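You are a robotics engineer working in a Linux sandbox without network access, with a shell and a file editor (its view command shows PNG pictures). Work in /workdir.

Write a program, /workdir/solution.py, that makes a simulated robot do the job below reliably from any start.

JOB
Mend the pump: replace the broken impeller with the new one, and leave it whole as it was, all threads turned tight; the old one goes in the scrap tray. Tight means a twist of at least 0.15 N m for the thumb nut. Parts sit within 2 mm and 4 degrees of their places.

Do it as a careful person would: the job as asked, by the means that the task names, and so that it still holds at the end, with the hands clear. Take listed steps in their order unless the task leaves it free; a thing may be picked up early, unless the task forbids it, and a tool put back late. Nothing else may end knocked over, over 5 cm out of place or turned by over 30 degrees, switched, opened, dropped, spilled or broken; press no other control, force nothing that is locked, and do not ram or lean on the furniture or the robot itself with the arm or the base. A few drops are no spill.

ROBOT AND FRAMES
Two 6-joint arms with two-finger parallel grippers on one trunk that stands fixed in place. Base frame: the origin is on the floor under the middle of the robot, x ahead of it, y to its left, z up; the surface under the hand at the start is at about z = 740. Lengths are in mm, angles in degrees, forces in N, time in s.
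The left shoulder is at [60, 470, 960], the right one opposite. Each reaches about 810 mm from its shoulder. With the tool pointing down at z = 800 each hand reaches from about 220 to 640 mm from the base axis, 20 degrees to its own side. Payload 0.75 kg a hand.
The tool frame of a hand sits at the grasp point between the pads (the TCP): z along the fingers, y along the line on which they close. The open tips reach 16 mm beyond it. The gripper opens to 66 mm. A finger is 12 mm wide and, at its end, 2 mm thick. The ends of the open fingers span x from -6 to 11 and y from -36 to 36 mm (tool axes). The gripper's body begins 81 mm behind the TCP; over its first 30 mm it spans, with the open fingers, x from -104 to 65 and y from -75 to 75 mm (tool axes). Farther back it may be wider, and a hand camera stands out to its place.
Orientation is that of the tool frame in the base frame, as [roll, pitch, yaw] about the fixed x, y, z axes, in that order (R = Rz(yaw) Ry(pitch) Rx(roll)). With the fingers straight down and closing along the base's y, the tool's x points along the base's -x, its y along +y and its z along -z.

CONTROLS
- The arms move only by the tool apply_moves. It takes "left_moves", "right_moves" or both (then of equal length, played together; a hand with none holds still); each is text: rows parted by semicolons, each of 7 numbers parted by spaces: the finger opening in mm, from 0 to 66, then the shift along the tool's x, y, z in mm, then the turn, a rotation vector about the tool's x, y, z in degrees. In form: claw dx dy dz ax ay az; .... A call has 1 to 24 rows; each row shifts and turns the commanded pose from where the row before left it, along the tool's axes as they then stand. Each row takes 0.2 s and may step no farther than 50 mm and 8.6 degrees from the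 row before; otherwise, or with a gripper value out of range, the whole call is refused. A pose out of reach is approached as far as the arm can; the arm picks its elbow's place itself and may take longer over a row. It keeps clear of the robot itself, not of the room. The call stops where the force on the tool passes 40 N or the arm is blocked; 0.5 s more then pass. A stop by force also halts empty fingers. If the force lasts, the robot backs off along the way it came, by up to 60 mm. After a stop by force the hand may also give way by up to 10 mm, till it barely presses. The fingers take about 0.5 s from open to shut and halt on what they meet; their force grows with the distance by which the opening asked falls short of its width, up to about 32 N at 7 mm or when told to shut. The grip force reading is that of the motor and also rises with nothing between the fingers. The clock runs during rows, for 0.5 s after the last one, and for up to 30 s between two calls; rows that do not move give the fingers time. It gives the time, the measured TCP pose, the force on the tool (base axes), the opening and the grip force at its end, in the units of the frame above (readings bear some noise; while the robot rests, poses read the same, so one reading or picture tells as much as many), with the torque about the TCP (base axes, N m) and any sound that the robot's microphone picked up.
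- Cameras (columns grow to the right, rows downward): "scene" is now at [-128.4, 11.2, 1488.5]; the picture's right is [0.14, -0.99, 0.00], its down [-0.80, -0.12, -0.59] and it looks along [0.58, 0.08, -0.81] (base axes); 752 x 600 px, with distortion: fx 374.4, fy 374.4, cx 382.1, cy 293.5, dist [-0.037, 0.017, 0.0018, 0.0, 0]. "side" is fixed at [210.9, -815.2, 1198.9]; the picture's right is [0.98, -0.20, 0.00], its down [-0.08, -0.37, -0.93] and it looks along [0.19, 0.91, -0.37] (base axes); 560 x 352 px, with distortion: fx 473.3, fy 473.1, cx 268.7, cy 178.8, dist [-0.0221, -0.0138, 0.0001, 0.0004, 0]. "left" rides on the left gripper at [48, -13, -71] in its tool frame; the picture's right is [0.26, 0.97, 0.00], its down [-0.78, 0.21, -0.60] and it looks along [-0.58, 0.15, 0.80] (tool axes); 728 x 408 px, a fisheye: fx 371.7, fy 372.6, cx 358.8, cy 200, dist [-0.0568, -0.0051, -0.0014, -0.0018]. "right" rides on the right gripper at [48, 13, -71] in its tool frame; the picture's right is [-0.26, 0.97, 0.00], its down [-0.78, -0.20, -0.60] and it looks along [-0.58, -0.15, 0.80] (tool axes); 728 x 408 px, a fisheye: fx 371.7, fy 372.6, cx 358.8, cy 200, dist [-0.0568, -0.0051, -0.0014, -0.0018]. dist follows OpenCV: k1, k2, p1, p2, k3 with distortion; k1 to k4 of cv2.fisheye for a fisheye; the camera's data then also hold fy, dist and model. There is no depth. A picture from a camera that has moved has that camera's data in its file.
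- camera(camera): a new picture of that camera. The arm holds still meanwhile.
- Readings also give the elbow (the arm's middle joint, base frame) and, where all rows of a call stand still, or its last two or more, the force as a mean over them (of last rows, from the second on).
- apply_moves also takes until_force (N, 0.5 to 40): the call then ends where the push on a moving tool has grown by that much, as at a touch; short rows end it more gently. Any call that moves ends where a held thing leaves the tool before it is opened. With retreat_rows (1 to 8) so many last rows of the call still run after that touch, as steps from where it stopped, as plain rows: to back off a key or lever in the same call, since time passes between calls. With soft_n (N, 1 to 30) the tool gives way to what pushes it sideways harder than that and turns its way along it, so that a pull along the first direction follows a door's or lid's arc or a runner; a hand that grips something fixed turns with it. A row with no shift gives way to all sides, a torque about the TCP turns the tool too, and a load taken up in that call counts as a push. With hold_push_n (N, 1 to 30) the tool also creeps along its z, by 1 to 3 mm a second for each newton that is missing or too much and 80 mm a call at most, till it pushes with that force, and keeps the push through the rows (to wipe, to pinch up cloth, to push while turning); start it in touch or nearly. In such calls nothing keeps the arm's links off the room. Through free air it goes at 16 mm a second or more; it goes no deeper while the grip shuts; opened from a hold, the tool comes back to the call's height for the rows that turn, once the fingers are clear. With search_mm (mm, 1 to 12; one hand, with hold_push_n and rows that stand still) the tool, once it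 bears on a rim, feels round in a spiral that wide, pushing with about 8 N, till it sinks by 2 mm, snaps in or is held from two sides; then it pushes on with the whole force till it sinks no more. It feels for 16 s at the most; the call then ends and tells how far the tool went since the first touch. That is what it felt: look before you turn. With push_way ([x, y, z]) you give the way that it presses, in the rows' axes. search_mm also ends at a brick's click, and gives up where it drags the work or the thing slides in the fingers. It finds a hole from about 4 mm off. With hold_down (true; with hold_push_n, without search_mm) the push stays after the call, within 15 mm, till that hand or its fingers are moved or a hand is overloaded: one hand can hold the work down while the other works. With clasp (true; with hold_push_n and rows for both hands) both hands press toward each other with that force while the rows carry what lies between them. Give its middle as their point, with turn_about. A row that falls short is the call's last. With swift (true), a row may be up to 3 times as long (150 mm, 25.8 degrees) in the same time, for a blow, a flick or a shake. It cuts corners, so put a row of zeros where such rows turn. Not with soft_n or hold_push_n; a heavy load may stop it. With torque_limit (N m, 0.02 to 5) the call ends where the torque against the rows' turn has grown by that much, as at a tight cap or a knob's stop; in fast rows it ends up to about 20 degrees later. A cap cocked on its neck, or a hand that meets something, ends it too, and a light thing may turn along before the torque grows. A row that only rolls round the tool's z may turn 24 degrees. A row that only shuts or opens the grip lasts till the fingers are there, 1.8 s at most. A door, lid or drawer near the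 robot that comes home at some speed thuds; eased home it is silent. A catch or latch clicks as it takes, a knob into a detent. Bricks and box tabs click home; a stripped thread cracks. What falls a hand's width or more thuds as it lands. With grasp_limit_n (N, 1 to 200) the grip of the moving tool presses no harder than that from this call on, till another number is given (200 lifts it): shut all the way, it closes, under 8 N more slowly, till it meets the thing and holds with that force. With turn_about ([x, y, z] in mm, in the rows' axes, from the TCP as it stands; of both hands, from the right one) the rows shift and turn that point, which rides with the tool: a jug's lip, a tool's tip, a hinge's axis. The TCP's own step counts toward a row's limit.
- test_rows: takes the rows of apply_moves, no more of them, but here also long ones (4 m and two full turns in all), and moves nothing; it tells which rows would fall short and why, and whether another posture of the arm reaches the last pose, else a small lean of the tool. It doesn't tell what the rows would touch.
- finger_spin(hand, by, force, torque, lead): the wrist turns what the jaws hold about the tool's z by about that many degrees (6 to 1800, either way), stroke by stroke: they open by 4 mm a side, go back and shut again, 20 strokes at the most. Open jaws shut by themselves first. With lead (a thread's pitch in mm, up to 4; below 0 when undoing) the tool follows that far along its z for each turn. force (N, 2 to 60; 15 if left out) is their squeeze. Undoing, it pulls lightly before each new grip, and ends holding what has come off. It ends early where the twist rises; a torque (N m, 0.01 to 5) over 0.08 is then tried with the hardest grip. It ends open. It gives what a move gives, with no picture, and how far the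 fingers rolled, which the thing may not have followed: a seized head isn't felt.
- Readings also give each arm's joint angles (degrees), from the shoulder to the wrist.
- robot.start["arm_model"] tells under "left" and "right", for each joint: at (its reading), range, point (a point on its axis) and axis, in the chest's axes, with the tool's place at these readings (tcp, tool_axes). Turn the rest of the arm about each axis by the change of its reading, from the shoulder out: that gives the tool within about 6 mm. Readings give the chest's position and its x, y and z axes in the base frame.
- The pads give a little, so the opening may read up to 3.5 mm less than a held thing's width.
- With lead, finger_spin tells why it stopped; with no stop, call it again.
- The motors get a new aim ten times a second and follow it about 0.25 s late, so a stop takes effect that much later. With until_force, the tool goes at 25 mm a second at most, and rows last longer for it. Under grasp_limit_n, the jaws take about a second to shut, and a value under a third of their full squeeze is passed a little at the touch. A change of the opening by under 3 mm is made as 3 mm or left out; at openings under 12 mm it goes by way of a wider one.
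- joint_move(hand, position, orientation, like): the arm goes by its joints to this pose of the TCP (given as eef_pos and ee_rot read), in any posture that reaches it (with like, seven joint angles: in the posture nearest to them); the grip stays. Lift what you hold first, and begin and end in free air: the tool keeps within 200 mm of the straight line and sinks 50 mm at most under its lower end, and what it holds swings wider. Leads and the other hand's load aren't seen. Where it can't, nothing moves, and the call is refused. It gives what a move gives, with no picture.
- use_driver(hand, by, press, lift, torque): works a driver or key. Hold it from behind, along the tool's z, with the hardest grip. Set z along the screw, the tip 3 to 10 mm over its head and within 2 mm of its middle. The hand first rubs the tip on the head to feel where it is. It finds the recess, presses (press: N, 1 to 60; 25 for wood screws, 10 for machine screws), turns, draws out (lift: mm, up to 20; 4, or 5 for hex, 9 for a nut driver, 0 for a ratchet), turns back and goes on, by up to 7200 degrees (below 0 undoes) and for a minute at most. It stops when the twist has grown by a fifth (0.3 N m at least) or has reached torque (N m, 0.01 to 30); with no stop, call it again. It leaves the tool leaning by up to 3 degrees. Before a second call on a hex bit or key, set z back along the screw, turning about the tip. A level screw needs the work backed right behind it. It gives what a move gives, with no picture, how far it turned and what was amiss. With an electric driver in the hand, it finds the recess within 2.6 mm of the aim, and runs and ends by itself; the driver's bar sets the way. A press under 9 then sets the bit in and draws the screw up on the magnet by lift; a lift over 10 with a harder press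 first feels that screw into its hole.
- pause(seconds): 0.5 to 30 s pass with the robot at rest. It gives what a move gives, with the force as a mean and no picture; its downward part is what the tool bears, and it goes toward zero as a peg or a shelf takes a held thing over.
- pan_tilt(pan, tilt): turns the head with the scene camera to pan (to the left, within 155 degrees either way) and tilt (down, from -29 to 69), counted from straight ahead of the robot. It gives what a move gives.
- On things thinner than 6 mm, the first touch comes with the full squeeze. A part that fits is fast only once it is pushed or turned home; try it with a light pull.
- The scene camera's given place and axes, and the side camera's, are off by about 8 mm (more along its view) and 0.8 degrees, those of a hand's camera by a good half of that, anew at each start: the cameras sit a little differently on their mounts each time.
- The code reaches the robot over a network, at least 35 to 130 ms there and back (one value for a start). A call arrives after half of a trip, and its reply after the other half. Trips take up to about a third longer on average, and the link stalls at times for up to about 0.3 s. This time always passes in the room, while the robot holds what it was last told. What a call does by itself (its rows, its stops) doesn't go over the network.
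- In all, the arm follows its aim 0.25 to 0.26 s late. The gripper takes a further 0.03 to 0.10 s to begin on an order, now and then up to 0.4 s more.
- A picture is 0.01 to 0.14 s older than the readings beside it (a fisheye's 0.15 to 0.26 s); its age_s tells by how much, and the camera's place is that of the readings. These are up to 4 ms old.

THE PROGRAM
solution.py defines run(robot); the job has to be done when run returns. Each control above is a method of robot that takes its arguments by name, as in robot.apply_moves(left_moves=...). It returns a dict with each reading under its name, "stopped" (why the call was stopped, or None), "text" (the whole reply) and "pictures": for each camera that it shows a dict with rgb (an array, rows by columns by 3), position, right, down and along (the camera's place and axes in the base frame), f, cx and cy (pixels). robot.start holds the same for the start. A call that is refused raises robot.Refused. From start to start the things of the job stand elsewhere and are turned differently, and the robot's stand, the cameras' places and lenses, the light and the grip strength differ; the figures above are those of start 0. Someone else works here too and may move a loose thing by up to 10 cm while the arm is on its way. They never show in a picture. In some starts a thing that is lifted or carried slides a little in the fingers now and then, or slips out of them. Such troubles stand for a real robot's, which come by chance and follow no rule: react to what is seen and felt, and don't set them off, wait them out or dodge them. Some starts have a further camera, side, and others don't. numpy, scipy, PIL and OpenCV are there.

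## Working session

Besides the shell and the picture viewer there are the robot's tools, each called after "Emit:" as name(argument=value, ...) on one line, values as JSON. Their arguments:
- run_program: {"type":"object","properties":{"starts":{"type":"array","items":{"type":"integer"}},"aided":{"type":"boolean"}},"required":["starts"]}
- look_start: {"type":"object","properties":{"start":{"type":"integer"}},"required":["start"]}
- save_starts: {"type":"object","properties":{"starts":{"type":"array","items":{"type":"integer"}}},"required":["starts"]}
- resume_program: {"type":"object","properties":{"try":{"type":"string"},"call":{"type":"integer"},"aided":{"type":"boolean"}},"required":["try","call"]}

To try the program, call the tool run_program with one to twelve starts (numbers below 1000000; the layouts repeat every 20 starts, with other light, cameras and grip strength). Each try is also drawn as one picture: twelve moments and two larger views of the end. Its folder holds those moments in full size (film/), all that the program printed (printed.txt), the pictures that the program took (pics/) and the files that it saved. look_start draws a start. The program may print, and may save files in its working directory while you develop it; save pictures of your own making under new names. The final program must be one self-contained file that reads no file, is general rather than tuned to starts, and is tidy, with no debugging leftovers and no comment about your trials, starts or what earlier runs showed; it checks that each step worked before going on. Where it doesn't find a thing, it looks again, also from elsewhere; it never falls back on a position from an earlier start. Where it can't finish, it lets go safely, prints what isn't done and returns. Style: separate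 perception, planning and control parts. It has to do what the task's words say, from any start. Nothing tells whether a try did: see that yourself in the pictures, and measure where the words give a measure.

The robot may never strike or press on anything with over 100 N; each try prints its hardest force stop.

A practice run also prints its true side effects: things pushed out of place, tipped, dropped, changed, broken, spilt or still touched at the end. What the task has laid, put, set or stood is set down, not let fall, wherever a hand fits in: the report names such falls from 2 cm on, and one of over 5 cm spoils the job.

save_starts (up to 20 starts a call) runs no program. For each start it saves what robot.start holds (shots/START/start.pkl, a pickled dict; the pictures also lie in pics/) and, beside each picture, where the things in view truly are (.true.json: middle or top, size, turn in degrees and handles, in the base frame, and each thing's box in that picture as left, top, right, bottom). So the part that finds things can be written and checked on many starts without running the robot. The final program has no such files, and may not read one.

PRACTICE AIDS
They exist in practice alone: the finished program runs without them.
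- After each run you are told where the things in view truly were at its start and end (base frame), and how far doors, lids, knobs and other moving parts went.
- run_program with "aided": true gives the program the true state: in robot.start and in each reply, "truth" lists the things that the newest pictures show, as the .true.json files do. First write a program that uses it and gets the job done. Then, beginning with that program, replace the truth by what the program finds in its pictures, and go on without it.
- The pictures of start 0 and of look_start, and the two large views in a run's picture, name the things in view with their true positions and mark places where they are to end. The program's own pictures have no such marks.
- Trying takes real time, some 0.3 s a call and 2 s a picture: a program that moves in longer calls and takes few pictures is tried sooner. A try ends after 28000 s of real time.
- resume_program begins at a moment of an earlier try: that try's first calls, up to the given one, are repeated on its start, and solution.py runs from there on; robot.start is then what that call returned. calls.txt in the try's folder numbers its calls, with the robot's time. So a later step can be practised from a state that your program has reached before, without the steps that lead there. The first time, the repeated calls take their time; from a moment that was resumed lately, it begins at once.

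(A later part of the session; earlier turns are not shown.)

Emit:
run_program(starts=[0,1,2,3,6,8,10,11], aided=true)

```text
start 0: the program ran to its end; ended at 1074 s after 781 calls; force stops 0; side effects: none; picture: runs/036_start0/film.png
truly, at the start (base frame, mm): pump motor middle [335.0, 4.0, 784.0], turned -74.0 degrees; pump cover middle [347.0, 5.0, 835.0], turned -74.0 degrees; new impeller middle [309.0, 265.0, 757.0], turned 24.0 degrees; thumb nut middle [385.0, 18.0, 831.0], turned -74.0 degrees; thumb nut middle [301.0, 43.0, 831.0], turned -74.0 degrees; thumb nut middle [327.0, -47.0, 831.0], turned -74.0 degrees; broken impeller middle [334.0, 5.0, 822.0], turned -74.0 degrees; scrap tray top [509.0, -221.0, 744.0], turned 78.0 degrees; brown parts board middle [379.0, 228.0, 749.0], turned -91.0 degrees; scrap tray middle [509.0, -221.0, 755.0], turned -102.0 degrees; folded work shorts middle [412.0, 537.0, 764.0], turned -89.0 degrees; folded work shorts middle [402.0, 532.0, 748.0], turned -91.0 degrees; blue work shorts middle [714.0, 286.0, 774.0], its own corners (two of the hem, then the upper outer ends) [[668.0, 296.0, 741.0], [677.0, 167.0, 741.0], [781.0, 168.0, 745.0], [807.0, 316.0, 742.0]], the middle of its top edge [734.0, 211.0, 741.0], 18% lying open; black plug middle [310.0, -418.0, 770.0], turned -90.0 degrees; green plug middle [348.0, -418.0, 770.0], turned -90.0 degrees
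truly, at the end (base frame, mm): pump motor middle [334.0, 5.0, 784.0], turned -75.0 degrees; pump cover middle [396.0, -145.0, 768.0], turned -89.0 degrees; new impeller middle [355.0, 18.0, 826.0], turned -17.0 degrees; thumb nut middle [378.0, 149.0, 764.0], turned -92.0 degrees; thumb nut middle [468.0, 80.0, 758.0], turned 140.0 degrees; thumb nut middle [273.0, -126.0, 758.0], turned -41.0 degrees; broken impeller middle [510.0, -222.0, 755.0], turned -105.0 degrees; scrap tray top [509.0, -221.0, 744.0], turned 78.0 degrees; black plug middle [310.0, -418.0, 770.0], turned -90.0 degrees; green plug middle [348.0, -418.0, 770.0], turned -90.0 degrees; brown plug middle [386.0, -418.0, 770.0], turned -90.0 degrees; blue plug middle [424.0, -418.0, 770.0], turned -90.0 degrees; folded work shorts middle [412.0, 537.0, 764.0], turned -89.0 degrees; folded work shorts middle [402.0, 532.0, 748.0], turned -91.0 degrees; brown parts board middle [379.0, 228.0, 749.0], turned -91.0 degrees; scrap tray middle [509.0, -221.0, 755.0], turned -102.0 degrees
Done: find the things.
Done: take off thumb nut 1.
Done: take off thumb nut 2.
Done: take off thumb nut 3.
Done: take off the cover.
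Done: put the broken impeller in the scrap tray.
Mishap: the left arm stopped: stopped in row 5 (left hand): the held thing left the tool; the commanded pose is now the measured one.
Mishap: the new impeller is nowhere to be seen.
Mishap: the new impeller is nowhere to be seen.
Mishap: the new impeller is nowhere to be seen.
Mishap: the new impeller is nowhere to be seen.
Not done: press the new impeller on; put the cover on; screw thumb nut 1 tight; screw thumb nut 2 tight; screw thumb nut 3 tight.

start 1: the program ran to its end; ended at 1070 s after 752 calls; force stops 0; side effects: none; picture: runs/036_start1/film.png
truly, at the start (base frame, mm): pump motor middle [314.0, 7.0, 784.0], turned -73.0 degrees; pump cover middle [326.0, 8.0, 835.0], turned -73.0 degrees; new impeller middle [368.0, 306.0, 757.0], turned -99.0 degrees; thumb nut middle [364.0, 22.0, 831.0], turned -73.0 degrees; thumb nut middle [279.0, 45.0, 831.0], turned -73.0 degrees; thumb nut middle [307.0, -45.0, 831.0], turned -73.0 degrees; broken impeller middle [313.0, 7.0, 822.0], turned -73.0 degrees; scrap tray top [339.0, -194.0, 744.0], turned 95.0 degrees; scrap tray middle [339.0, -194.0, 755.0], turned -85.0 degrees; brown parts board middle [400.0, 240.0, 749.0], turned -90.0 degrees; green plug middle [348.0, -418.0, 770.0], turned -90.0 degrees; black plug middle [310.0, -418.0, 770.0], turned -90.0 degrees; brown plug middle [386.0, -418.0, 770.0], turned -90.0 degrees; pump leaflet middle [698.0, -79.0, 873.0], turned -90.0 degrees; blue plug middle [424.0, -418.0, 770.0], turned -90.0 degrees; folded work shorts middle [412.0, 537.0, 764.0], turned -89.0 degrees
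truly, at the end (base frame, mm): pump motor middle [314.0, 13.0, 784.0], turned -71.0 degrees; pump cover middle [494.0, -95.0, 768.0], turned -92.0 degrees; new impeller middle [325.0, 1.0, 828.0], turned -94.0 degrees; thumb nut middle [444.0, 97.0, 758.0], turned -76.0 degrees; thumb nut middle [325.0, 164.0, 764.0], turned -38.0 degrees; thumb nut middle [448.0, -174.0, 758.0], turned -63.0 degrees; broken impeller middle [336.0, -192.0, 755.0], turned -86.0 degrees; scrap tray top [339.0, -194.0, 744.0], turned 94.0 degrees; green plug middle [348.0, -418.0, 770.0], turned -90.0 degrees; black plug middle [310.0, -418.0, 770.0], turned -90.0 degrees; brown plug middle [386.0, -418.0, 770.0], turned -90.0 degrees; blue plug middle [424.0, -418.0, 770.0], turned -90.0 degrees; folded work shorts middle [412.0, 537.0, 764.0], turned -89.0 degrees; folded work shorts middle [403.0, 532.0, 748.0], turned -91.0 degrees; brown parts board middle [400.0, 240.0, 749.0], turned -90.0 degrees; scrap tray middle [339.0, -194.0, 755.0], turned -86.0 degrees
Done: find the things.
Done: take off thumb nut 1.
Done: take off thumb nut 2.
Done: take off thumb nut 3.
Done: take off the cover.
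Done: put the broken impeller in the scrap tray.
Mishap: the new impeller does not snap on.
Mishap: the left arm stopped: stopped in row 5 (left hand): the held thing left the tool; the commanded pose is now the measured one.
Mishap: the new impeller is nowhere to be seen.
Mishap: the new impeller is nowhere to be seen.
Mishap: the new impeller is nowhere to be seen.
Not done: press the new impeller on; put the cover on; screw thumb nut 1 tight; screw thumb nut 2 tight; screw thumb nut 3 tight.

start 2: the program ran to its end; ended at 2329 s after 1883 calls; force stops 0; side effects: none; picture: runs/036_start2/film.png
truly, at the start (base frame, mm): pump motor middle [468.0, -80.0, 784.0], turned -75.0 degrees; pump cover middle [480.0, -79.0, 835.0], turned -75.0 degrees; new impeller middle [500.0, 193.0, 757.0], turned 165.0 degrees; thumb nut middle [518.0, -66.0, 831.0], turned -75.0 degrees; thumb nut middle [434.0, -40.0, 831.0], turned -75.0 degrees; thumb nut middle [459.0, -131.0, 831.0], turned -75.0 degrees; scrap tray top [648.0, -232.0, 744.0], turned 108.0 degrees; brown parts board middle [560.0, 137.0, 749.0], turned -89.0 degrees
truly, at the end (base frame, mm): pump motor middle [465.0, -81.0, 784.0], turned -76.0 degrees; pump cover middle [477.0, -80.0, 835.0], turned -76.0 degrees; new impeller middle [465.0, -81.0, 822.0], turned 171.0 degrees; thumb nut middle [516.0, -68.0, 831.0], turned 36.0 degrees; thumb nut middle [432.0, -40.0, 831.0], turned -105.0 degrees; thumb nut middle [455.0, -132.0, 831.0], turned -68.0 degrees; broken impeller middle [645.0, -260.0, 755.0], turned -99.0 degrees; scrap tray top [648.0, -232.0, 744.0], turned 108.0 degrees; black plug middle [460.0, -518.0, 770.0], turned -90.0 degrees; green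 plug middle [498.0, -518.0, 770.0], turned -90.0 degrees; brown plug middle [536.0, -518.0, 770.0], turned -90.0 degrees; folded work shorts middle [562.0, 437.0, 764.0], turned -89.0 degrees; folded work shorts middle [553.0, 432.0, 748.0], turned -91.0 degrees; blue plug middle [574.0, -518.0, 770.0], turned -90.0 degrees
Done: find the things.
Mishap: the thumb nut does not come off.
Done: take off thumb nut 1.
Done: take off thumb nut 2.
Done: take off thumb nut 3.
Done: take off the cover.
Done: put the broken impeller in the scrap tray.
Mishap: the left hand does not get to its place.
Done: press the new impeller on.
Done: put the cover on.
Done: screw thumb nut 1 tight.
Done: screw thumb nut 2 tight.
Done: screw thumb nut 3 tight.

start 3: the program ran to its end; ended at 1373 s after 1049 calls; force stops 0; side effects: none; picture: runs/036_start3/film.png
truly, at the start (base frame, mm): pump motor middle [418.0, -97.0, 784.0], turned -117.0 degrees; pump cover middle [427.0, -105.0, 835.0], turned -117.0 degrees; new impeller middle [457.0, 161.0, 757.0], turned -102.0 degrees; thumb nut middle [464.0, -120.0, 831.0], turned -117.0 degrees; thumb nut middle [419.0, -45.0, 831.0], turned -117.0 degrees; thumb nut middle [377.0, -129.0, 831.0], turned -117.0 degrees; broken impeller middle [417.0, -96.0, 822.0], turned -117.0 degrees; scrap tray top [333.0, -290.0, 744.0], turned 92.0 degrees; brown parts board middle [400.0, 127.0, 749.0], turned -88.0 degrees; scrap tray middle [333.0, -290.0, 755.0], turned -88.0 degrees; pump leaflet middle [682.0, -180.0, 873.0], turned -89.0 degrees; blue plug middle [424.0, -518.0, 770.0], turned -90.0 degrees; brown plug middle [386.0, -518.0, 770.0], turned -90.0 degrees; green plug middle [348.0, -518.0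, 770.0], turned -90.0 degrees; black plug middle [310.0, -518.0, 770.0], turned -90.0 degrees; folded work shorts middle [412.0, 437.0, 764.0], turned -89.0 degrees
truly, at the end (base frame, mm): pump motor middle [417.0, -98.0, 784.0], turned -117.0 degrees; pump cover middle [508.0, -273.0, 767.0], turned -139.0 degrees; new impeller middle [237.0, 13.0, 752.0], turned -75.0 degrees; thumb nut middle [271.0, -51.0, 758.0], turned -79.0 degrees; thumb nut middle [291.0, -176.0, 758.0], turned -82.0 degrees; thumb nut middle [267.0, -112.0, 758.0], turned -76.0 degrees; broken impeller middle [336.0, -289.0, 755.0], turned -130.0 degrees; scrap tray top [333.0, -290.0, 744.0], turned 92.0 degrees; green plug middle [348.0, -518.0, 770.0], turned -90.0 degrees; black plug middle [310.0, -518.0, 770.0], turned -90.0 degrees; folded work shorts middle [412.0, 437.0, 764.0], turned -89.0 degrees; brown plug middle [386.0, -518.0, 770.0], turned -90.0 degrees; blue plug middle [424.0, -518.0, 770.0], turned -90.0 degrees; folded work shorts middle [402.0, 432.0, 748.0], turned -91.0 degrees; scrap tray middle [333.0, -290.0, 755.0], turned -88.0 degrees; brown parts board middle [400.0, 127.0, 749.0], turned -88.0 degrees
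Done: find the things.
Done: take off thumb nut 1.
Done: take off thumb nut 2.
Done: take off thumb nut 3.
Done: take off the cover.
Done: put the broken impeller in the scrap tray.
Mishap: the right arm stopped: stopped (right hand): the held thing left the tool; the commanded pose is now the measured one.
Mishap: the new impeller is nowhere to be seen.
Mishap: the new impeller is nowhere to be seen.
Mishap: the new impeller is nowhere to be seen.
Mishap: the new impeller is nowhere to be seen.
Not done: press the new impeller on; put the cover on; screw thumb nut 1 tight; screw thumb nut 2 tight; screw thumb nut 3 tight.

start 6: the program ran to its end; ended at 1437 s after 1236 calls; force stops 0; side effects: none; picture: runs/036_start6/film.png
truly, at the start (base frame, mm): pump motor middle [369.0, 68.0, 784.0], turned -72.0 degrees; pump cover middle [381.0, 69.0, 835.0], turned -72.0 degrees; new impeller middle [507.0, 336.0, 757.0], turned -36.0 degrees; thumb nut middle [418.0, 84.0, 831.0], turned -72.0 degrees; thumb nut middle [333.0, 105.0, 831.0], turned -72.0 degrees; thumb nut middle [363.0, 16.0, 831.0], turned -72.0 degrees; scrap tray top [427.0, -126.0, 744.0], turned 91.0 degrees; brown parts board middle [450.0, 290.0, 749.0], turned -90.0 degrees; folded work shorts middle [462.0, 587.0, 764.0], turned -89.0 degrees; folded work shorts middle [452.0, 582.0, 748.0], turned -91.0 degrees; scrap tray middle [427.0, -126.0, 755.0], turned -89.0 degrees; blue work shorts middle [764.0, 336.0, 774.0], its own corners (two of the hem, then the upper outer ends) [[718.0, 347.0, 741.0], [727.0, 217.0, 741.0], [831.0, 218.0, 745.0], [857.0, 366.0, 742.0]], the middle of its top edge [784.0, 261.0, 741.0], 18% lying open; black plug middle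 [360.0, -368.0, 770.0], turned -90.0 degrees; green plug middle [398.0, -368.0, 770.0], turned -90.0 degrees; brown plug middle [436.0, -368.0, 770.0], turned -90.0 degrees
truly, at the end (base frame, mm): pump motor middle [365.0, 74.0, 784.0], turned -72.0 degrees; pump cover middle [477.0, 273.0, 773.0], turned -45.0 degrees; new impeller middle [429.0, 165.0, 756.0], turned -51.0 degrees; thumb nut middle [496.0, 151.0, 758.0], turned -50.0 degrees; thumb nut middle [349.0, 258.0, 764.0], turned -25.0 degrees; thumb nut middle [544.0, 219.0, 764.0], turned -7.0 degrees; broken impeller middle [427.0, -121.0, 755.0], turned -87.0 degrees; scrap tray top [427.0, -126.0, 744.0], turned 91.0 degrees; black plug middle [360.0, -368.0, 770.0], turned -90.0 degrees; green plug middle [398.0, -368.0, 770.0], turned -90.0 degrees; brown plug middle [436.0, -368.0, 770.0], turned -90.0 degrees; blue plug middle [474.0, -368.0, 770.0], turned -90.0 degrees; brown parts board middle [450.0, 290.0, 749.0], turned -90.0 degrees; folded work shorts middle [462.0, 587.0, 764.0], turned -89.0 degrees; folded work shorts middle [452.0, 582.0, 748.0], turned -91.0 degrees; scrap tray middle [427.0, -126.0, 755.0], turned -89.0 degrees
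Done: find the things.
Done: take off thumb nut 1.
Done: take off thumb nut 2.
Done: take off thumb nut 3.
Done: take off the cover.
Done: put the broken impeller in the scrap tray.
Mishap: the new impeller does not snap on.
Mishap: the left hand does not get to its place.
Mishap: the new impeller does not sit in the fingers.
Mishap: the new impeller does not go on.
Mishap: it found no way there; nothing moved.
Not done: press the new impeller on; put the cover on; screw thumb nut 1 tight; screw thumb nut 2 tight; screw thumb nut 3 tight.
The new impeller does not stand where it was set down.

start 8: the program ran to its end; ended at 1443 s after 1024 calls; force stops 0; side effects: none; picture: runs/036_start8/film.png
truly, at the start (base frame, mm): pump motor middle [331.0, -42.0, 784.0], turned -100.0 degrees; pump cover middle [342.0, -46.0, 835.0], turned -100.0 degrees; new impeller middle [361.0, 206.0, 757.0], turned -154.0 degrees; thumb nut middle [382.0, -51.0, 831.0], turned -100.0 degrees; thumb nut middle [317.0, 8.0, 831.0], turned -100.0 degrees; thumb nut middle [301.0, -85.0, 831.0], turned -100.0 degrees; broken impeller middle [330.0, -41.0, 822.0], turned -100.0 degrees; scrap tray top [386.0, -233.0, 744.0], turned 93.0 degrees; brown parts board middle [400.0, 190.0, 749.0], turned -90.0 degrees; scrap tray middle [386.0, -233.0, 755.0], turned -87.0 degrees; pump leaflet middle [693.0, -158.0, 873.0], turned -88.0 degrees; brown plug middle [386.0, -468.0, 770.0], turned -90.0 degrees; green plug middle [348.0, -468.0, 770.0], turned -90.0 degrees; blue plug middle [424.0, -468.0, 770.0], turned -90.0 degrees; black plug middle [310.0, -468.0, 770.0], turned -90.0 degrees; blue work shorts middle [714.0, 236.0, 774.0], its own corners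 (two of the hem, then the upper outer ends) [[668.0, 246.0, 741.0], [677.0, 117.0, 741.0], [781.0, 118.0, 745.0], [807.0, 266.0, 742.0]], the middle of its top edge [734.0, 161.0, 741.0], 18% lying open
truly, at the end (base frame, mm): pump motor middle [330.0, -42.0, 784.0], turned -100.0 degrees; pump cover middle [480.0, 162.0, 773.0], turned -76.0 degrees; new impeller middle [354.0, -42.0, 822.0], turned 168.0 degrees; thumb nut middle [275.0, -176.0, 758.0], turned -53.0 degrees; thumb nut middle [476.0, -84.0, 758.0], turned 68.0 degrees; thumb nut middle [479.0, -144.0, 758.0], turned -88.0 degrees; broken impeller middle [384.0, -227.0, 755.0], turned -122.0 degrees; scrap tray top [386.0, -233.0, 744.0], turned 93.0 degrees; black plug middle [310.0, -468.0, 770.0], turned -90.0 degrees; green plug middle [348.0, -468.0, 770.0], turned -90.0 degrees; brown plug middle [386.0, -468.0, 770.0], turned -90.0 degrees; blue plug middle [424.0, -468.0, 770.0], turned -90.0 degrees; folded work shorts middle [412.0, 487.0, 764.0], turned -89.0 degrees; folded work shorts middle [402.0, 482.0, 748.0], turned -91.0 degrees; scrap tray middle [386.0, -233.0, 755.0], turned -87.0 degrees; brown parts board middle [400.0, 190.0, 749.0], turned -90.0 degrees
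Done: find the things.
Done: take off thumb nut 1.
Done: take off thumb nut 2.
Done: take off thumb nut 3.
Done: take off the cover.
Done: put the broken impeller in the scrap tray.
Mishap: the new impeller does not snap on.
Mishap: the left arm stopped: stopped in row 5 (left hand): the held thing left the tool; the commanded pose is now the measured one.
Mishap: the new impeller is nowhere to be seen.
Mishap: the new impeller is nowhere to be seen.
Mishap: the new impeller is nowhere to be seen.
Not done: press the new impeller on; put the cover on; screw thumb nut 1 tight; screw thumb nut 2 tight; screw thumb nut 3 tight.

start 10: the program ran to its end; ended at 2109 s after 1583 calls; force stops 0; side effects: none; picture: runs/036_start10/film.png
truly, at the start (base frame, mm): pump motor middle [453.0, 27.0, 784.0], turned -101.0 degrees; pump cover middle [464.0, 23.0, 835.0], turned -101.0 degrees; new impeller middle [459.0, 282.0, 757.0], turned -171.0 degrees; thumb nut middle [504.0, 17.0, 831.0], turned -101.0 degrees; thumb nut middle [440.0, 78.0, 831.0], turned -101.0 degrees; thumb nut middle [422.0, -15.0, 831.0], turned -101.0 degrees; scrap tray top [379.0, -179.0, 744.0], turned 121.0 degrees; scrap tray middle [379.0, -179.0, 755.0], turned -59.0 degrees; brown parts board middle [450.0, 240.0, 749.0], turned -90.0 degrees; black plug middle [360.0, -418.0, 770.0], turned -90.0 degrees; green plug middle [398.0, -418.0, 770.0], turned -90.0 degrees; brown plug middle [436.0, -418.0, 770.0], turned -90.0 degrees; blue plug middle [474.0, -418.0, 770.0], turned -90.0 degrees
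truly, at the end (base frame, mm): pump motor middle [438.0, 13.0, 784.0], turned -108.0 degrees; pump cover middle [448.0, 7.0, 835.0], turned -109.0 degrees; new impeller middle [438.0, 13.0, 822.0], turned 163.0 degrees; thumb nut middle [487.0, -4.0, 831.0], turned -74.0 degrees; thumb nut middle [432.0, 64.0, 831.0], turned -95.0 degrees; thumb nut middle [402.0, -25.0, 831.0], turned -10.0 degrees; broken impeller middle [385.0, -170.0, 755.0], turned -121.0 degrees; scrap tray top [379.0, -179.0, 744.0], turned 121.0 degrees; black plug middle [360.0, -418.0, 770.0], turned -90.0 degrees; green plug middle [398.0, -418.0, 770.0], turned -90.0 degrees; brown plug middle [436.0, -418.0, 770.0], turned -90.0 degrees; blue plug middle [474.0, -418.0, 770.0], turned -90.0 degrees; folded work shorts middle [462.0, 537.0, 764.0], turned -89.0 degrees; folded work shorts middle [453.0, 532.0, 748.0], turned -91.0 degrees; brown parts board middle [450.0, 240.0, 749.0], turned -90.0 degrees; scrap tray middle [379.0, -179.0, 755.0], turned -59.0 degrees
Done: find the things.
Mishap: the pump is not where it was.
Done: take off thumb nut 1.
Done: take off thumb nut 2.
Done: take off thumb nut 3.
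Done: take off the cover.
Done: put the broken impeller in the scrap tray.
Done: press the new impeller on.
Done: put the cover on.
Done: screw thumb nut 1 tight.
Done: screw thumb nut 2 tight.
Done: screw thumb nut 3 tight.

start 11: the program ran to its end; ended at 187 s after 116 calls; force stops 0; side effects: none; picture: runs/036_start11/film.png
truly, at the start (base frame, mm): pump motor middle [550.0, -130.0, 784.0], turned -41.0 degrees; pump cover middle [560.0, -122.0, 835.0], turned -41.0 degrees; new impeller middle [494.0, 127.0, 757.0], turned 122.0 degrees; thumb nut middle [584.0, -91.0, 831.0], turned -41.0 degrees; thumb nut middle [500.0, -116.0, 831.0], turned -41.0 degrees; thumb nut middle [572.0, -177.0, 831.0], turned -41.0 degrees; scrap tray top [543.0, -339.0, 744.0], turned 66.0 degrees; brown parts board middle [450.0, 90.0, 749.0], turned -90.0 degrees; scrap tray middle [543.0, -339.0, 755.0], turned -114.0 degrees; black plug middle [360.0, -568.0, 770.0], turned -90.0 degrees; green plug middle [398.0, -568.0, 770.0], turned -90.0 degrees
truly, at the end (base frame, mm): pump motor middle [550.0, -130.0, 784.0], turned -41.0 degrees; pump cover middle [560.0, -122.0, 835.0], turned -41.0 degrees; new impeller middle [494.0, 127.0, 757.0], turned 122.0 degrees; thumb nut middle [584.0, -91.0, 831.0], turned -41.0 degrees; thumb nut middle [500.0, -116.0, 831.0], turned -41.0 degrees; thumb nut middle [572.0, -177.0, 831.0], turned -41.0 degrees; scrap tray top [543.0, -339.0, 744.0], turned 66.0 degrees; folded work shorts middle [462.0, 387.0, 764.0], turned -89.0 degrees; black plug middle [360.0, -568.0, 770.0], turned -90.0 degrees; folded work shorts middle [453.0, 382.0, 748.0], turned -91.0 degrees; green plug middle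 [398.0, -568.0, 770.0], turned -90.0 degrees; brown plug middle [436.0, -568.0, 770.0], turned -90.0 degrees; blue plug middle [474.0, -568.0, 770.0], turned -90.0 degrees; scrap tray middle [543.0, -339.0, 755.0], turned -114.0 degrees; brown parts board middle [450.0, 90.0, 749.0], turned -90.0 degrees
Done: find the things.
Mishap: the pump is not where it was.
Mishap: the pump is not where it was.
Mishap: the pump is not where it was.
Mishap: the pump is not where it was.
Mishap: the pump is not where it was.
Not done: take off thumb nut 1; take off thumb nut 2; take off thumb nut 3; take off the cover; put the broken impeller in the scrap tray; press the new impeller on; put the cover on; screw thumb nut 1 tight; screw thumb nut 2 tight; screw thumb nut 3 tight.
```

```bash
cd /workdir && awk '/mount ===== new/{f=1} f' runs/036_start0/dev.txt | grep -v 'see_pump\|see_held' | head -60 | cut -c1-170
```

```text
 378  562  mount ===== new impeller
 378  562   search new impeller
 385  570    see_standing> 0.95/175 d [-4.2 -7.2 -1.  -0.   0.  -3.8] (309.6 265.1 745.0 y-66.7 t0.0) true [309, 265, 757] y24 t0
 385  570   take new impeller left h-37 l0 c0.1
 389  574    settle> n1 [2.  0.6 2.1] reach 326
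 391  576    see_standing> 0.90/169 d [-0.3  0.   0.3 -0.1 -0.   0.1] (309.6 265.3 745.2 y-66.6 t0.1) true [309, 265, 757] y24 t0
 397  582    settle> n2 [-0.1  0.3  0.1] reach 324
 399  584    grip> p [309.3 265.7 766.1] F [-0.7  1.   4. ] tw -0.07 gap 12.9
 403  589   take> True p [309.  264.8 812.2] F [-1.   0.6 -4.8] tw -0.07 gap 12.9
 403  589   dock new impeller lean 1
 407  594    sight_both> [ -4.1  -0.9  31.5  -0.6   0.9 -16.1]
 413  601    settle> n2 [-0.8 -0.1 -0.7] reach 549
 415  602    sight_both> [  0.2  -0.9  -0.5   0.1  -0.4 -16. ]
 421  609    settle> n2 [ 0.   0.3 -0. ] reach 550
 423  610    sight_both> [ -1.3   0.2  -1.6   0.    0.7 -20.3]
 441  630    settle> n6 [-0.1 -0.   0.3] reach 549
 443  632    sight_both> [  0.2  -0.1  -0.8   0.1  -0.3 -21.8]
 446  634    height_of> 83.59 p [335.8   4.5 841.9] F [-1.5  3.7  6.3] tw -0.01 gap 12.2
 450  638    settle> n1 [-0.4  0.   0.5] reach 550
 452  639    sight_both> [ -0.6  -0.6  -1.   -0.2  -0.1 -23.7]
 465  655    !! stopped in row 5 (left hand): the held thing left the tool; the comman
 465  655  recover ***** the left arm stopped: stopped in row 5 (left hand): the held thing left the tool; the commanded pose is now the measured one
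 467  658   grip> p [368.   25.4 889.6] F [ 4.2 -4.4  1.1] tw 0.04 gap 30.0
 470  661   grip> p [ 324.1 -400.3 1013.3] F [ 0.1 -0.1 -0.6] tw 0.02 gap 39.9
 470  661  mount ===== new impeller
 473  667   see_standing> 0.39/159 d [30.2  0.4 -0.2  0.2 -0.  76.9] (363.3 -3.7 739.8 y-22.5 t0.2) true [355, 17, 826] y-17 t23
 473  667   search new impeller
 482  679    see_standing> 0.23/173 d [ 21.5 -24.5   0.3  -0.    0.   12.8] (395.7 -8.7 740.3 y-58.4 t0.1) true [355, 17, 826] y-16 t23
 489  689    see_standing> 0.33/139 d [-14.9 -30.9  -1.4  -0.   -0.1  26.3] (389.5 -134.1 738.6 y-45.2 t0.1) true [355, 17, 826] y-16 t23
 495  698    see_standing> 0.27/175 d [ 21.6 -19.    0.5   0.1  -0.   85.5] (389.9 -4.8 740.5 y-13.9 t0.1) true [355, 17, 826] y-16 t23
 505  712    see_standing> 0.27/175 d [ -3.6 -33.3  -0.2   0.2  -0.2   9.6] (383.9 -5.2 739.8 y-29.3 t0.3) true [355, 17, 826] y-16 t23
 508  715    see_standing> 0.32/175 d [ 26.  -15.7   0.1  -0.1   0.2  -5.3] (389.1 -4.8 740.1 y-105.0 t0.2) true [355, 17, 826] y-16 t23
 511  718    see_standing> 0.29/128 d [ -7.9 -29.    0.1  -0.   -0.   73.5] (376.4 15.4 740.1 y4.1 t0.1) true [355, 17, 826] y-16 t23
 521  733    see_standing> 0.25/173 d [  5.4 -21.   -0.1   0.    0.1  83. ] (399.8 14.8 739.9 y13.3 t0.1) true [355, 17, 826] y-16 t23
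 528  743    see_standing> 0.48/166 d [-11.7 -15.5  -2.8  -0.2  -0.   87. ] (395.1 -136.0 737.2 y48.7 t0.2) true [355, 17, 826] y-16 t23
 534  752    see_standing> 0.25/175 d [ -5.6 -20.6  -0.    0.   -0.1  48.4] (400.4 14.2 740.0 y11.2 t0.1) true [355, 17, 826] y-16 t23
 544  766    see_standing> 0.20/175 d [ -4.3 -14.6   0.   -0.1  -0.1  49.1] (399.9 12.7 740.0 y9.0 t0.1) true [355, 17, 826] y-16 t23
 547  769    see_standing> 0.22/172 d [  9.5 -14.   -0.1  -0.   -0.1  16.2] (399.7 13.4 739.9 y-81.3 t0.1) true [355, 17, 826] y-16 t23
 550  772    see_standing> 0.20/160 d [-9.4 -8.7  0.2 -0.1 -0.1 10.5] (402.8 27.3 740.2 y-61.4 t0.1) true [355, 17, 826] y-16 t23
 550  772  recover ***** the new impeller is nowhere to be seen
 552  776   grip> p [412.4  27.6 838. ] F [ 2.7 -3.4 -0.1] tw 0.00 gap 40.0
 555  780   grip> p [ 325.6 -398.4 1013.9] F [2.4 0.9 1.3] tw 0.10 gap 39.9
 555  780  mount ===== new impeller
 559  785   see_standing> 0.37/159 d [28.3  1.8 -0.2  0.1  0.1 70.3] (365.0 -2.0 739.8 y-29.1 t0.2) true [355, 17, 826] y-17 t23
 559  785   search new impeller
 568  797    see_standing> 0.19/175 d [-4.1 -9.1 -0.2 -0.1 -0.1 51.1] (404.0 17.0 739.8 y11.0 t0.2) true [355, 18, 826] y-17 t23
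 571  800    see_standing> 0.22/141 d [ 25.2 -11.5  -0.1  -0.1  -0.   14.8] (412.3 -6.4 739.9 y-55.7 t0.1) true [355, 18, 826] y-17 t23
 574  802    see_standing> 0.19/134 d [ 27.4 -11.1  -0.1   0.   -0.   11.8] (412.7 -8.3 739.9 y-58.6 t0.0) true [355, 18, 826] y-17 t23
 584  816    see_standing> 0.22/166 d [-10.1 -36.7   1.3  -0.2  -0.1  67.2] (379.2 -3.7 741.3 y28.8 t0.2) true [355, 18, 826] y-17 t23
 587  819    see_standing> 0.27/140 d [-10.4 -24.    0.1  -0.   -0.1  67.2] (378.5 16.0 740.1 y-1.2 t0.1) true [355, 18, 826] y-17 t23
 590  822    see_standing> 0.24/135 d [  8.5 -28.9  -0.1   0.2   0.1   8.5] (380.0 14.1 739.9 y-90.8 t0.2) true [355, 18, 826] y-17 t23
 600  836    see_standing> 0.28/137 d [-19.1 -24.1  -0.   -0.   -0.   23.8] (379.2 17.6 740.0 y-16.4 t0.0) true [355, 18, 826] y-17 t23
 603  839    see_standing> 0.26/175 d [  8.6 -19.8   0.1   0.1  -0.1  -1.6] (399.6 14.1 740.1 y-74.2 t0.1) true [355, 18, 826] y-17 t23
 606  842    see_standing> 0.24/175 d [  9.  -20.   -0.5   0.2  -0.1  82.8] (400.6 13.4 739.5 y10.8 t0.2) true [355, 18, 826] y-17 t23
 616  855    see_standing> 0.26/174 d [ -4.9 -41.7   0.3   0.1  -0.3  71.8] (383.2 -7.8 740.3 y32.0 t0.3) true [355, 18, 826] y-17 t23
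 619  858    see_standing> 0.23/173 d [ -5.9 -42.6  -0.1   0.1  -0.1  67. ] (382.7 -8.0 739.9 y27.5 t0.1) true [355, 18, 826] y-17 t23
 622  861    see_standing> 0.25/174 d [ 32.1 -20.6   0.1   0.1  -0.   -2.4] (389.1 -7.5 740.1 y-100.7 t0.1) true [355, 18, 826] y-17 t23
 622  861  recover ***** the new impeller is nowhere to be seen
 624  865   grip> p [410.5  24.4 843.6] F [ 1.7 -1.7  0.6] tw -0.00 gap 40.0
 627  870   grip> p [ 326.5 -399.6 1014.5] F [3.2 0.9 1.4] tw 0.01 gap 49.9
```

```bash
cd /workdir && awk '$1>=399 && $1<=465' runs/036_start0/dev.txt | cut -c1-170; for s in 1 3 8; do echo; awk '/mount ===== new/{f=1} f' runs/036_start$s/dev.txt | awk '/dock new/{f=1} /nowhere|search/{if(f)exit} f' | grep -v 'see_pump' | grep -v 'sight_both' | cut -c1-150 | head -42; done
```

```text
 399  584    grip> p [309.3 265.7 766.1] F [-0.7  1.   4. ] tw -0.07 gap 12.9
 403  589    see_held> 0.70/83 d [-0.3  0.1  0.6 -0.5  0.7 -1.4] (309.1 264.7 792.0 y-68.5 t1.0) true [309, 264, 804] y22 t0
 403  589   take> True p [309.  264.8 812.2] F [-1.   0.6 -4.8] tw -0.07 gap 12.9
 403  589   dock new impeller lean 1
 407  594    see_held> 0.79/84 d [-0.3 -0.3  0.4 -0.2  0.1 -0.2] (334.0 7.8 859.1 y-91.4 t1.2) true [333, 8, 871] y-1 t0
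 407  594    see_pump> 0.90/130 d [ 0.3  0.2 -0.3 -0.1  0.1 -0.2] (335.6 4.2 739.7 y-75.3 t0.1) true [334, 5, 784] y-75 t0
 407  594    sight_both> [ -4.1  -0.9  31.5  -0.6   0.9 -16.1]
 413  601    settle> n2 [-0.8 -0.1 -0.7] reach 549
 415  602    see_held> 0.81/84 d [ 0.1 -0.2  0.4  0.2 -0.4 -0.4] (335.0 3.8 827.2 y-91.2 t0.3) true [334, 4, 838] y0 t1
 415  602    see_pump> 0.94/111 d [-0.2 -0.1 -0.3 -0.1  0.1  0. ] (335.7 4.4 739.7 y-75.2 t0.1) true [334, 5, 784] y-75 t0
 415  602    sight_both> [  0.2  -0.9  -0.5   0.1  -0.4 -16. ]
 421  609    settle> n2 [ 0.   0.3 -0. ] reach 550
 423  610    see_held> 0.61/83 d [-0.9 -0.  -0.9  0.1  0.6 -4.7] (335.8 5.8 826.2 y-95.5 t0.8) true [335, 5, 836] y-7 t1
 423  610    see_pump> 0.90/110 d [-0.4  0.1 -0.2 -0.   0.1 -0. ] (335.9 4.5 739.8 y-75.2 t0.1) true [334, 5, 784] y-75 t0
 423  610    sight_both> [ -1.3   0.2  -1.6   0.    0.7 -20.3]
 441  630    settle> n6 [-0.1 -0.   0.3] reach 549
 443  632    see_held> 0.70/84 d [ 0.6  0.1 -0.5  0.2 -0.3 -1.3] (335.8 3.9 827.2 y-97.0 t0.3) true [335, 4, 837] y-7 t1
 443  632    see_pump> 0.89/114 d [-0.  -0.1  0.  -0.   0.   0. ] (335.8 4.2 740.0 y-75.2 t0.0) true [334, 5, 784] y-75 t0
 443  632    sight_both> [  0.2  -0.1  -0.8   0.1  -0.3 -21.8]
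 446  634    see_held> 0.79/85 d [ 0.3  0.2 -0.6  0.1 -0.  -0.8] (335.8 4.3 820.5 y-97.8 t0.2) true [334, 4, 831] y-8 t1
 446  634    see_pump> 0.92/111 d [-1.1 -0.3 -3.1 -0.2  0.4  0.1] (335.3 5.2 736.9 y-75.1 t0.4) true [334, 5, 784] y-75 t0
 446  634    height_of> 83.59 p [335.8   4.5 841.9] F [-1.5  3.7  6.3] tw -0.01 gap 12.2
 450  638    settle> n1 [-0.4  0.   0.5] reach 550
 452  639    see_held> 0.68/82 d [ 0.1 -0.  -0.2 -0.3  0.2 -1. ] (335.1 4.4 827.0 y-98.9 t0.3) true [334, 5, 838] y-8 t1
 452  639    see_pump> 0.91/112 d [-0.  -0.2  0.  -0.   0.1  0. ] (335.7 4.2 740.0 y-75.2 t0.1) true [334, 5, 784] y-75 t0
 452  639    sight_both> [ -0.6  -0.6  -1.   -0.2  -0.1 -23.7]
 465  655    !! stopped in row 5 (left hand): the held thing left the tool; the comman
 465  655  recover ***** the left arm stopped: stopped in row 5 (left hand): the held thing left the tool; the commanded pose is now the measured one

 445  637   dock new impeller lean 2
 449  644    see_held> 0.65/89 d [-0.  -0.1 -3.2  0.3  0.2 13.2] (312.6 9.5 857.1 y-18.0 t0.8) true [314, 12, 870] y-97 t2
 455  651    settle> n2 [-0.6  0.2 -0.9] reach 530
 457  652    see_held> 0.61/89 d [ 0.2  0.1 -0.2  0.  -0.1  1.3] (312.6 8.5 826.2 y-16.9 t0.0) true [314, 11, 839] y-97 t3
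 466  664    settle> n3 [ 0.1 -0.2 -0.4] reach 530
 468  665    see_held> 0.61/89 d [ 0.1 -0.  -0.1  0.   0.   0.1] (313.2 8.1 826.8 y-16.5 t0.3) true [314, 10, 840] y-97 t3
 471  667    see_held> 0.64/89 d [ 0.1 -0.1 -0.2 -0.1 -0.1 -0. ] (313.7 7.6 817.6 y-16.6 t0.1) true [315, 10, 831] y-97 t3
 471  667    height_of> 77.68 p [312.8   8.5 842.6] F [ 1.1 -0.2  1.7] tw 0.07 gap 12.2
 473  669    see_held> 0.61/89 d [-0.  -0.   0.  -0.   0.   0.1] (313.6 7.5 817.3 y-16.5 t0.1) true [315, 10, 830] y-97 t3
 473  669    height_of> 77.31 p [312.8   8.5 842.2] F [ 1.  -0.4  2.3] tw 0.06 gap 12.2
 476  672    see_held> 0.62/89 d [ 0.1 -0.1 -0.3 -0.   0.  -0.4] (313.9 7.2 810.5 y-16.8 t0.1) true [315, 10, 824] y-97 t3
 476  672    height_of> 70.41 p [313.    8.3 835.7] F [ 0.4 -0.9  6. ] tw 0.02 gap 12.2
 476  672   press_home
 477  676    !! stopped in row 15 (left hand): the force on the tool changed by as muc heard: snap
 479  679    !! None heard: pop
 480  684    !! stopped in row 20 (left hand): the force on the tool changed by as muc
 485  695  recover ***** the new impeller does not snap on
 489  701   grip> p [ 329.8 -398.2 1019. ] F [-0.4 -0.7  1.2] tw -0.05 gap 40.0
 489  701  mount ===== new impeller
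 489  701   dock new impeller lean 2
 493  704    see_held> 0.60/92 d [-6.8  6.5  5.  14.9 14.9  1.3] (314.0 13.8 876.2 y-13.4 t20.6) true [318, 11, 885] y-106 t19
 496  708    settle> n1 [0.  0.  1.1] reach 453
 498  710    see_held> 0.62/95 d [-1.4  0.9 -2.2  0.2  0.1 -0.5] (311.1 11.7 826.6 y-16.4 t0.4) true [315, 10, 835] y-105 t2
 507  720    settle> n3 [-0.2 -0.2 -0.3] reach 454
 509  722    see_held> 0.70/96 d [-0.  -0.  -0.   0.2 -0.2 -0.1] (312.1 10.1 827.0 y-16.7 t0.5) true [315, 10, 835] y-105 t2
 519  735    !! stopped in row 5 (left hand): the held thing left the tool; the comman
 519  735  recover ***** the left arm stopped: stopped in row 5 (left hand): the held thing left the tool; the commanded pose is now the measured one
 521  737   grip> p [342.2  22.8 891.9] F [-1.5  0.2 -0.4] tw -0.04 gap 30.0
 524  741   grip> p [ 330.  -399.5 1018.6] F [-0.8  0.3  0.3] tw -0.01 gap 50.0
 524  741  mount ===== new impeller
 527  745   see_standing> 0.33/175 d [19.6 -4.8 -0.1 -0.   0.  24. ] (360.0 14.7 739.9 y6.4 t0.0) true [325, 1, 828] y-94 t32

 514  705   dock new impeller lean 2
 518  710    see_held> 0.48/86 d [-0.  -0.1 -2.2 -2.8 -1.3 -1. ] (411.8 -96.5 857.3 y-75.1 t3.3) true [415, -97, 869] y179 t1
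 521  714    settle> n1 [ 0.1 -0.3 -0.2] reach 506
 523  715    see_held> 0.47/85 d [ 0.8 -2.   0.3 -3.5 -2.3  0.4] (411.8 -98.4 827.4 y-74.7 t4.5) true [417, -98, 839] y178 t4
 529  722    settle> n2 [-0.3 -0.2 -0.4] reach 490
 531  723    see_held> 0.50/82 d [ 0.6 -0.2 -0.7 -1.8 -1.1 -6.7] (412.9 -98.4 826.0 y-81.3 t2.4) true [417, -98, 838] y178 t9
 540  734    settle> n3 [ 0.  -0.4  0.1] reach 482
 542  735    see_held> 0.54/80 d [ 0.3 -0.3  0.2 -0.2 -0.   0.8] (412.7 -98.3 826.3 y-80.5 t0.4) true [417, -99, 838] y-180 t10
 554  749    settle> n4 [ 0.1 -0.1 -0.1] reach 482
 556  750    see_held> 0.47/81 d [-0.3 -0.  -0.   0.1  0.1  0.2] (413.3 -96.9 827.2 y-80.2 t0.1) true [417, -97, 838] y-180 t11
 559  752    see_held> 0.53/85 d [  1.5  -1.3   1.5   0.2   0.1 -10.3] (413.5 -97.3 825.5 y-90.6 t0.7) true [418, -97, 836] y-179 t7
 559  752    height_of> 85.69 p [413.1 -97.2 846.9] F [-3.2 -2.5  8.6] tw 0.03 gap 12.2
 563  758    settle> n1 [-0.4  0.1 -0.2] reach 485
 565  759    see_held> 0.58/85 d [ 0.2 -0.1  0.3 -0.1  0.1 -0.3] (413.1 -97.3 827.4 y-91.1 t0.2) true [418, -96, 837] y-180 t6
 568  761    see_held> 0.58/86 d [ 1.1 -1.2  0.9 -1.9 -2.1  0.1] (413.7 -96.7 826.1 y-90.9 t2.3) true [419, -95, 835] y-179 t1
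 568  761    height_of> 86.38 p [414.7 -95.3 846.3] F [-0.8 -0.4 11.1] tw 0.08 gap 12.2
 572  766    settle> n1 [-0.3 -0.3  0.1] reach 475
 574  767    see_held> 0.60/86 d [ 0.1 -0.2  0.1 -0.2 -0.1  0.1] (413.2 -97.6 826.4 y-90.7 t0.4) true [418, -96, 835] y-179 t3
 586  780    settle> n4 [-0.2  0.2 -0.6] reach 475
 588  782    see_held> 0.64/85 d [ 0.1 -0.1 -0.1 -0.5 -0.4 -0.1] (413.8 -97.2 826.9 y-90.8 t0.9) true [419, -96, 835] y-179 t3
 603  798    settle> n5 [ 0.  -0.2 -0.6] reach 473
 605  799    see_held> 0.63/86 d [-0.  -0.  -0.  -0.2 -0.2 -0.1] (413.9 -97.7 826.5 y-91.1 t0.8) true [419, -96, 835] y-180 t3
 608  803    settle> n1 [ 0.2 -0.1 -0.1] reach 472
 610  804    see_held> 0.62/86 d [ 0.  -0.  -0.1 -0.2 -0.1  0. ] (414.4 -97.2 827.2 y-91.1 t0.4) true [419, -96, 836] y-180 t4
 613  806    see_held> 0.55/89 d [ 0.6 -0.7  0.2 -0.8 -1.   1.7] (416.0 -95.6 826.3 y-89.4 t0.8) true [421, -94, 835] y-180 t0
 613  806    height_of> 86.30 p [417.  -94.3 846.4] F [-1.7 -1.3 10.8] tw 0.01 gap 12.5
 620  815    settle> n2 [ 0.4  0.  -0.1] reach 466
 622  816    see_held> 0.56/89 d [ 0.2 -0.3  0.1 -1.3 -1.  -1. ] (412.8 -97.1 826.9 y-90.2 t1.9) true [419, -96, 835] y-180 t0
 625  818    see_held> 0.61/88 d [ 0.3 -0.1 -0.2 -1.3 -1.3 -0.4] (416.1 -94.9 826.1 y-90.4 t1.1) true [421, -94, 835] y-180 t1
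 625  818    height_of> 86.18 p [416.7 -94.  846.5] F [-1.  -0.2 13.1] tw -0.06 gap 12.5
 629  823    settle> n1 [ 0.1 -0.1 -0.2] reach 453
 631  824    see_held> 0.53/88 d [ 0.  -0.1 -0.1 -0.6 -0.2  0.1] (413.8 -98.1 827.0 y-90.5 t1.0) true [419, -97, 836] y-180 t2
 634  826    see_held> 0.60/87 d [-0.1  0.1 -0.  -0.   0.3 -0.1] (417.2 -96.1 826.3 y-90.6 t1.2) true [422, -95, 835] y-180 t3
 634  826    height_of> 86.27 p [417.  -95.9 846.8] F [-1.6 -1.6 13.6] tw 0.00 gap 12.5
 644  838    settle> n3 [-0.4 -0.1  0.1] reach 453
 646  839    see_held> 0.59/88 d [-0.1  0.1 -0.2 -0.2  0.2 -0.1] (413.2 -96.4 827.4 y-90.7 t0.7) true [418, -95, 836] y-180 t2
 658  853    settle> n4 [0.1 0.2 0.1] reach 452
 660  854    see_held> 0.57/89 d [-0.1  0.1  0.   0.2  0.4 -0. ] (413.6 -96.5 827.8 y-90.5 t0.4) true [418, -95, 837] y-180 t3
 663  856    see_held> 0.61/90 d [-0.   0.  -0.1 -0.3 -0.1  0.2] (414.2 -96.1 825.9 y-90.2 t0.3) true [419, -95, 835] y-180 t3
 663  856    height_of> 85.90 p [413.9 -95.6 846.7] F [-7.8 -8.2 12.1] tw 0.01 gap 12.5
 667  861    settle> n1 [-0.   0.1 -0.1] reach 451
 669  862    see_held> 0.61/88 d [-0.1  0.1 -0.1 -0.2 -0.  -0.2] (412.4 -98.3 826.6 y-90.7 t0.5) true [417, -97, 836] y-180 t3

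 542  814   dock new impeller lean 3
 546  820    see_held> 0.69/90 d [-0.2 -0.2  0.3 -0.   0.5 -0.8] (329.1 -40.3 860.5 y-94.6 t1.1) true [328, -41, 873] y175 t3
 552  828    settle> n2 [-0.2 -0.5  0.6] reach 576
 554  829    see_held> 0.74/89 d [ 0.2 -0.   1.   1.3 -1.3 -0.2] (330.3 -42.1 828.1 y-94.5 t1.9) true [330, -43, 839] y175 t3
 566  845    settle> n4 [ 0.3 -0.2  0.1] reach 583
 568  846    see_held> 0.76/89 d [ 0.   0.   0.1  0.3 -0.1 -0.1] (330.7 -41.8 827.4 y-94.3 t0.2) true [330, -42, 838] y176 t1
 571  848    see_held> 0.76/89 d [ 0.1  0.  -0.   0.1 -0.1 -0.1] (330.9 -41.8 818.5 y-94.4 t0.2) true [330, -42, 829] y176 t1
 571  848    height_of> 78.65 p [330.9 -42.4 838.2] F [-0.4 -1.6  1.6] tw 0.08 gap 13.0
 573  849    see_held> 0.75/89 d [-0.  -0.   0.1 -0.  -0.  -0. ] (330.8 -41.6 818.2 y-94.4 t0.2) true [330, -42, 828] y176 t1
 573  849    height_of> 78.36 p [330.8 -42.2 837.8] F [ 1.1 -0.7  3. ] tw 0.11 gap 13.0
 576  852    see_held> 0.80/89 d [ 0.   0.  -0.1 -0.1  0.2 -0. ] (330.8 -41.7 813.1 y-94.4 t0.2) true [330, -42, 823] y176 t1
 576  852    height_of> 73.02 p [330.9 -42.2 832.8] F [ 0.  -2.7  7.2] tw 0.02 gap 13.0
 576  852   press_home
 577  855    !! stopped in row 14 (left hand): the force on the tool changed by as muc
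 585  874  recover ***** the new impeller does not snap on
 589  880   grip> p [ 328.3 -398.8 1018.4] F [-0.5 -1.3 -1. ] tw -0.06 gap 39.8
 589  880  mount ===== new impeller
 589  880   dock new impeller lean 1
 593  883    see_held> 0.51/86 d [-2.8 -1.4  1.3 -2.5  4.5 -1.2] (333.8 -42.6 878.1 y-95.6 t2.2) true [334, -44, 887] y178 t10
 596  887    settle> n1 [-0.   0.1  0.6] reach 566
 598  888    see_held> 0.66/83 d [-0.6 -1.1  1.7 -1.9  2.2  1.9] (329.4 -41.5 829.8 y-94.0 t3.0) true [331, -45, 837] y178 t8
 610  903    settle> n4 [ 0.2 -0.1  0.1] reach 555
 612  904    see_held> 0.70/82 d [ 0.  -0.9 -0.4 -1.5  1.2 -0.3] (329.8 -41.5 827.8 y-94.0 t2.2) true [332, -45, 835] y178 t4
 630  927    settle> n6 [-0.2 -0.1  0.2] reach 549
 632  928    see_held> 0.67/83 d [ 0.  -0.1 -0.2 -0.6  0.4 -0.2] (330.2 -41.2 827.8 y-94.3 t0.8) true [332, -44, 835] y177 t3
 644  943    settle> n4 [-0.3 -0.3  0.6] reach 546
 646  944    see_held> 0.68/87 d [-0.8  0.4 -3.  -2.1  4.  -3.4] (331.2 -39.9 825.3 y-97.8 t4.3) true [332, -44, 835] y172 t2
 649  947    see_held> 0.53/89 d [-1.5 -0.6  0.4 -2.2  3.4 -0.9] (331.2 -40.0 825.8 y-98.4 t3.9) true [331, -44, 834] y171 t3
 649  947    height_of> 85.55 p [332.  -42.2 846.2] F [-0.6  0.4 12.4] tw -0.01 gap 12.4
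 653  952    settle> n1 [ 0.2  0.4 -0. ] reach 514
 655  954    see_held> 0.60/88 d [-0.3 -0.5  0.1 -0.3  0.4 -1. ] (330.6 -39.8 827.5 y-99.8 t0.4) true [332, -44, 836] y170 t2
 658  956    see_held> 0.69/89 d [-0.2 -0.1  0.1  0.   0.5 -0.3] (332.3 -42.7 826.6 y-100.0 t0.5) true [333, -47, 835] y170 t2
 658  956    height_of> 86.52 p [332.9 -43.9 847. ] F [-0.4  0.8 11.5] tw 0.08 gap 12.2
 662  962    settle> n1 [-0.1  0.2 -0.3] reach 512
 664  963    see_held> 0.62/90 d [ 0.1 -0.  -0.1  0.1 -0.  -0.3] (331.2 -40.1 827.2 y-100.7 t0.2) true [332, -44, 836] y169 t2
 667  967    settle> n1 [-0.1 -0.2  0.1] reach 513
 669  968    see_held> 0.62/90 d [ 0.1  0.  -0.1  0.2 -0.1 -0.2] (331.6 -40.5 827.3 y-100.7 t0.2) true [332, -44, 836] y169 t2
 672  971    see_held> 0.63/89 d [-0.2  0.1  0.1  0.1  0.2  0.1] (332.8 -42.5 826.6 y-100.6 t0.8) true [333, -46, 835] y169 t2
 672  971    height_of> 86.52 p [333.4 -43.4 847.1] F [ 0.2  0.  10.4] tw 0.05 gap 12.2
 676  976    settle> n1 [ 0.   0.7 -0.1] reach 512
 678  977    see_held> 0.64/89 d [-0.   0.1  0.   0.2 -0.  -0.1] (330.4 -39.4 827.9 y-100.7 t0.3) true [331, -43, 836] y169 t2
 687  988    settle> n3 [0.  0.1 0.2] reach 512
```

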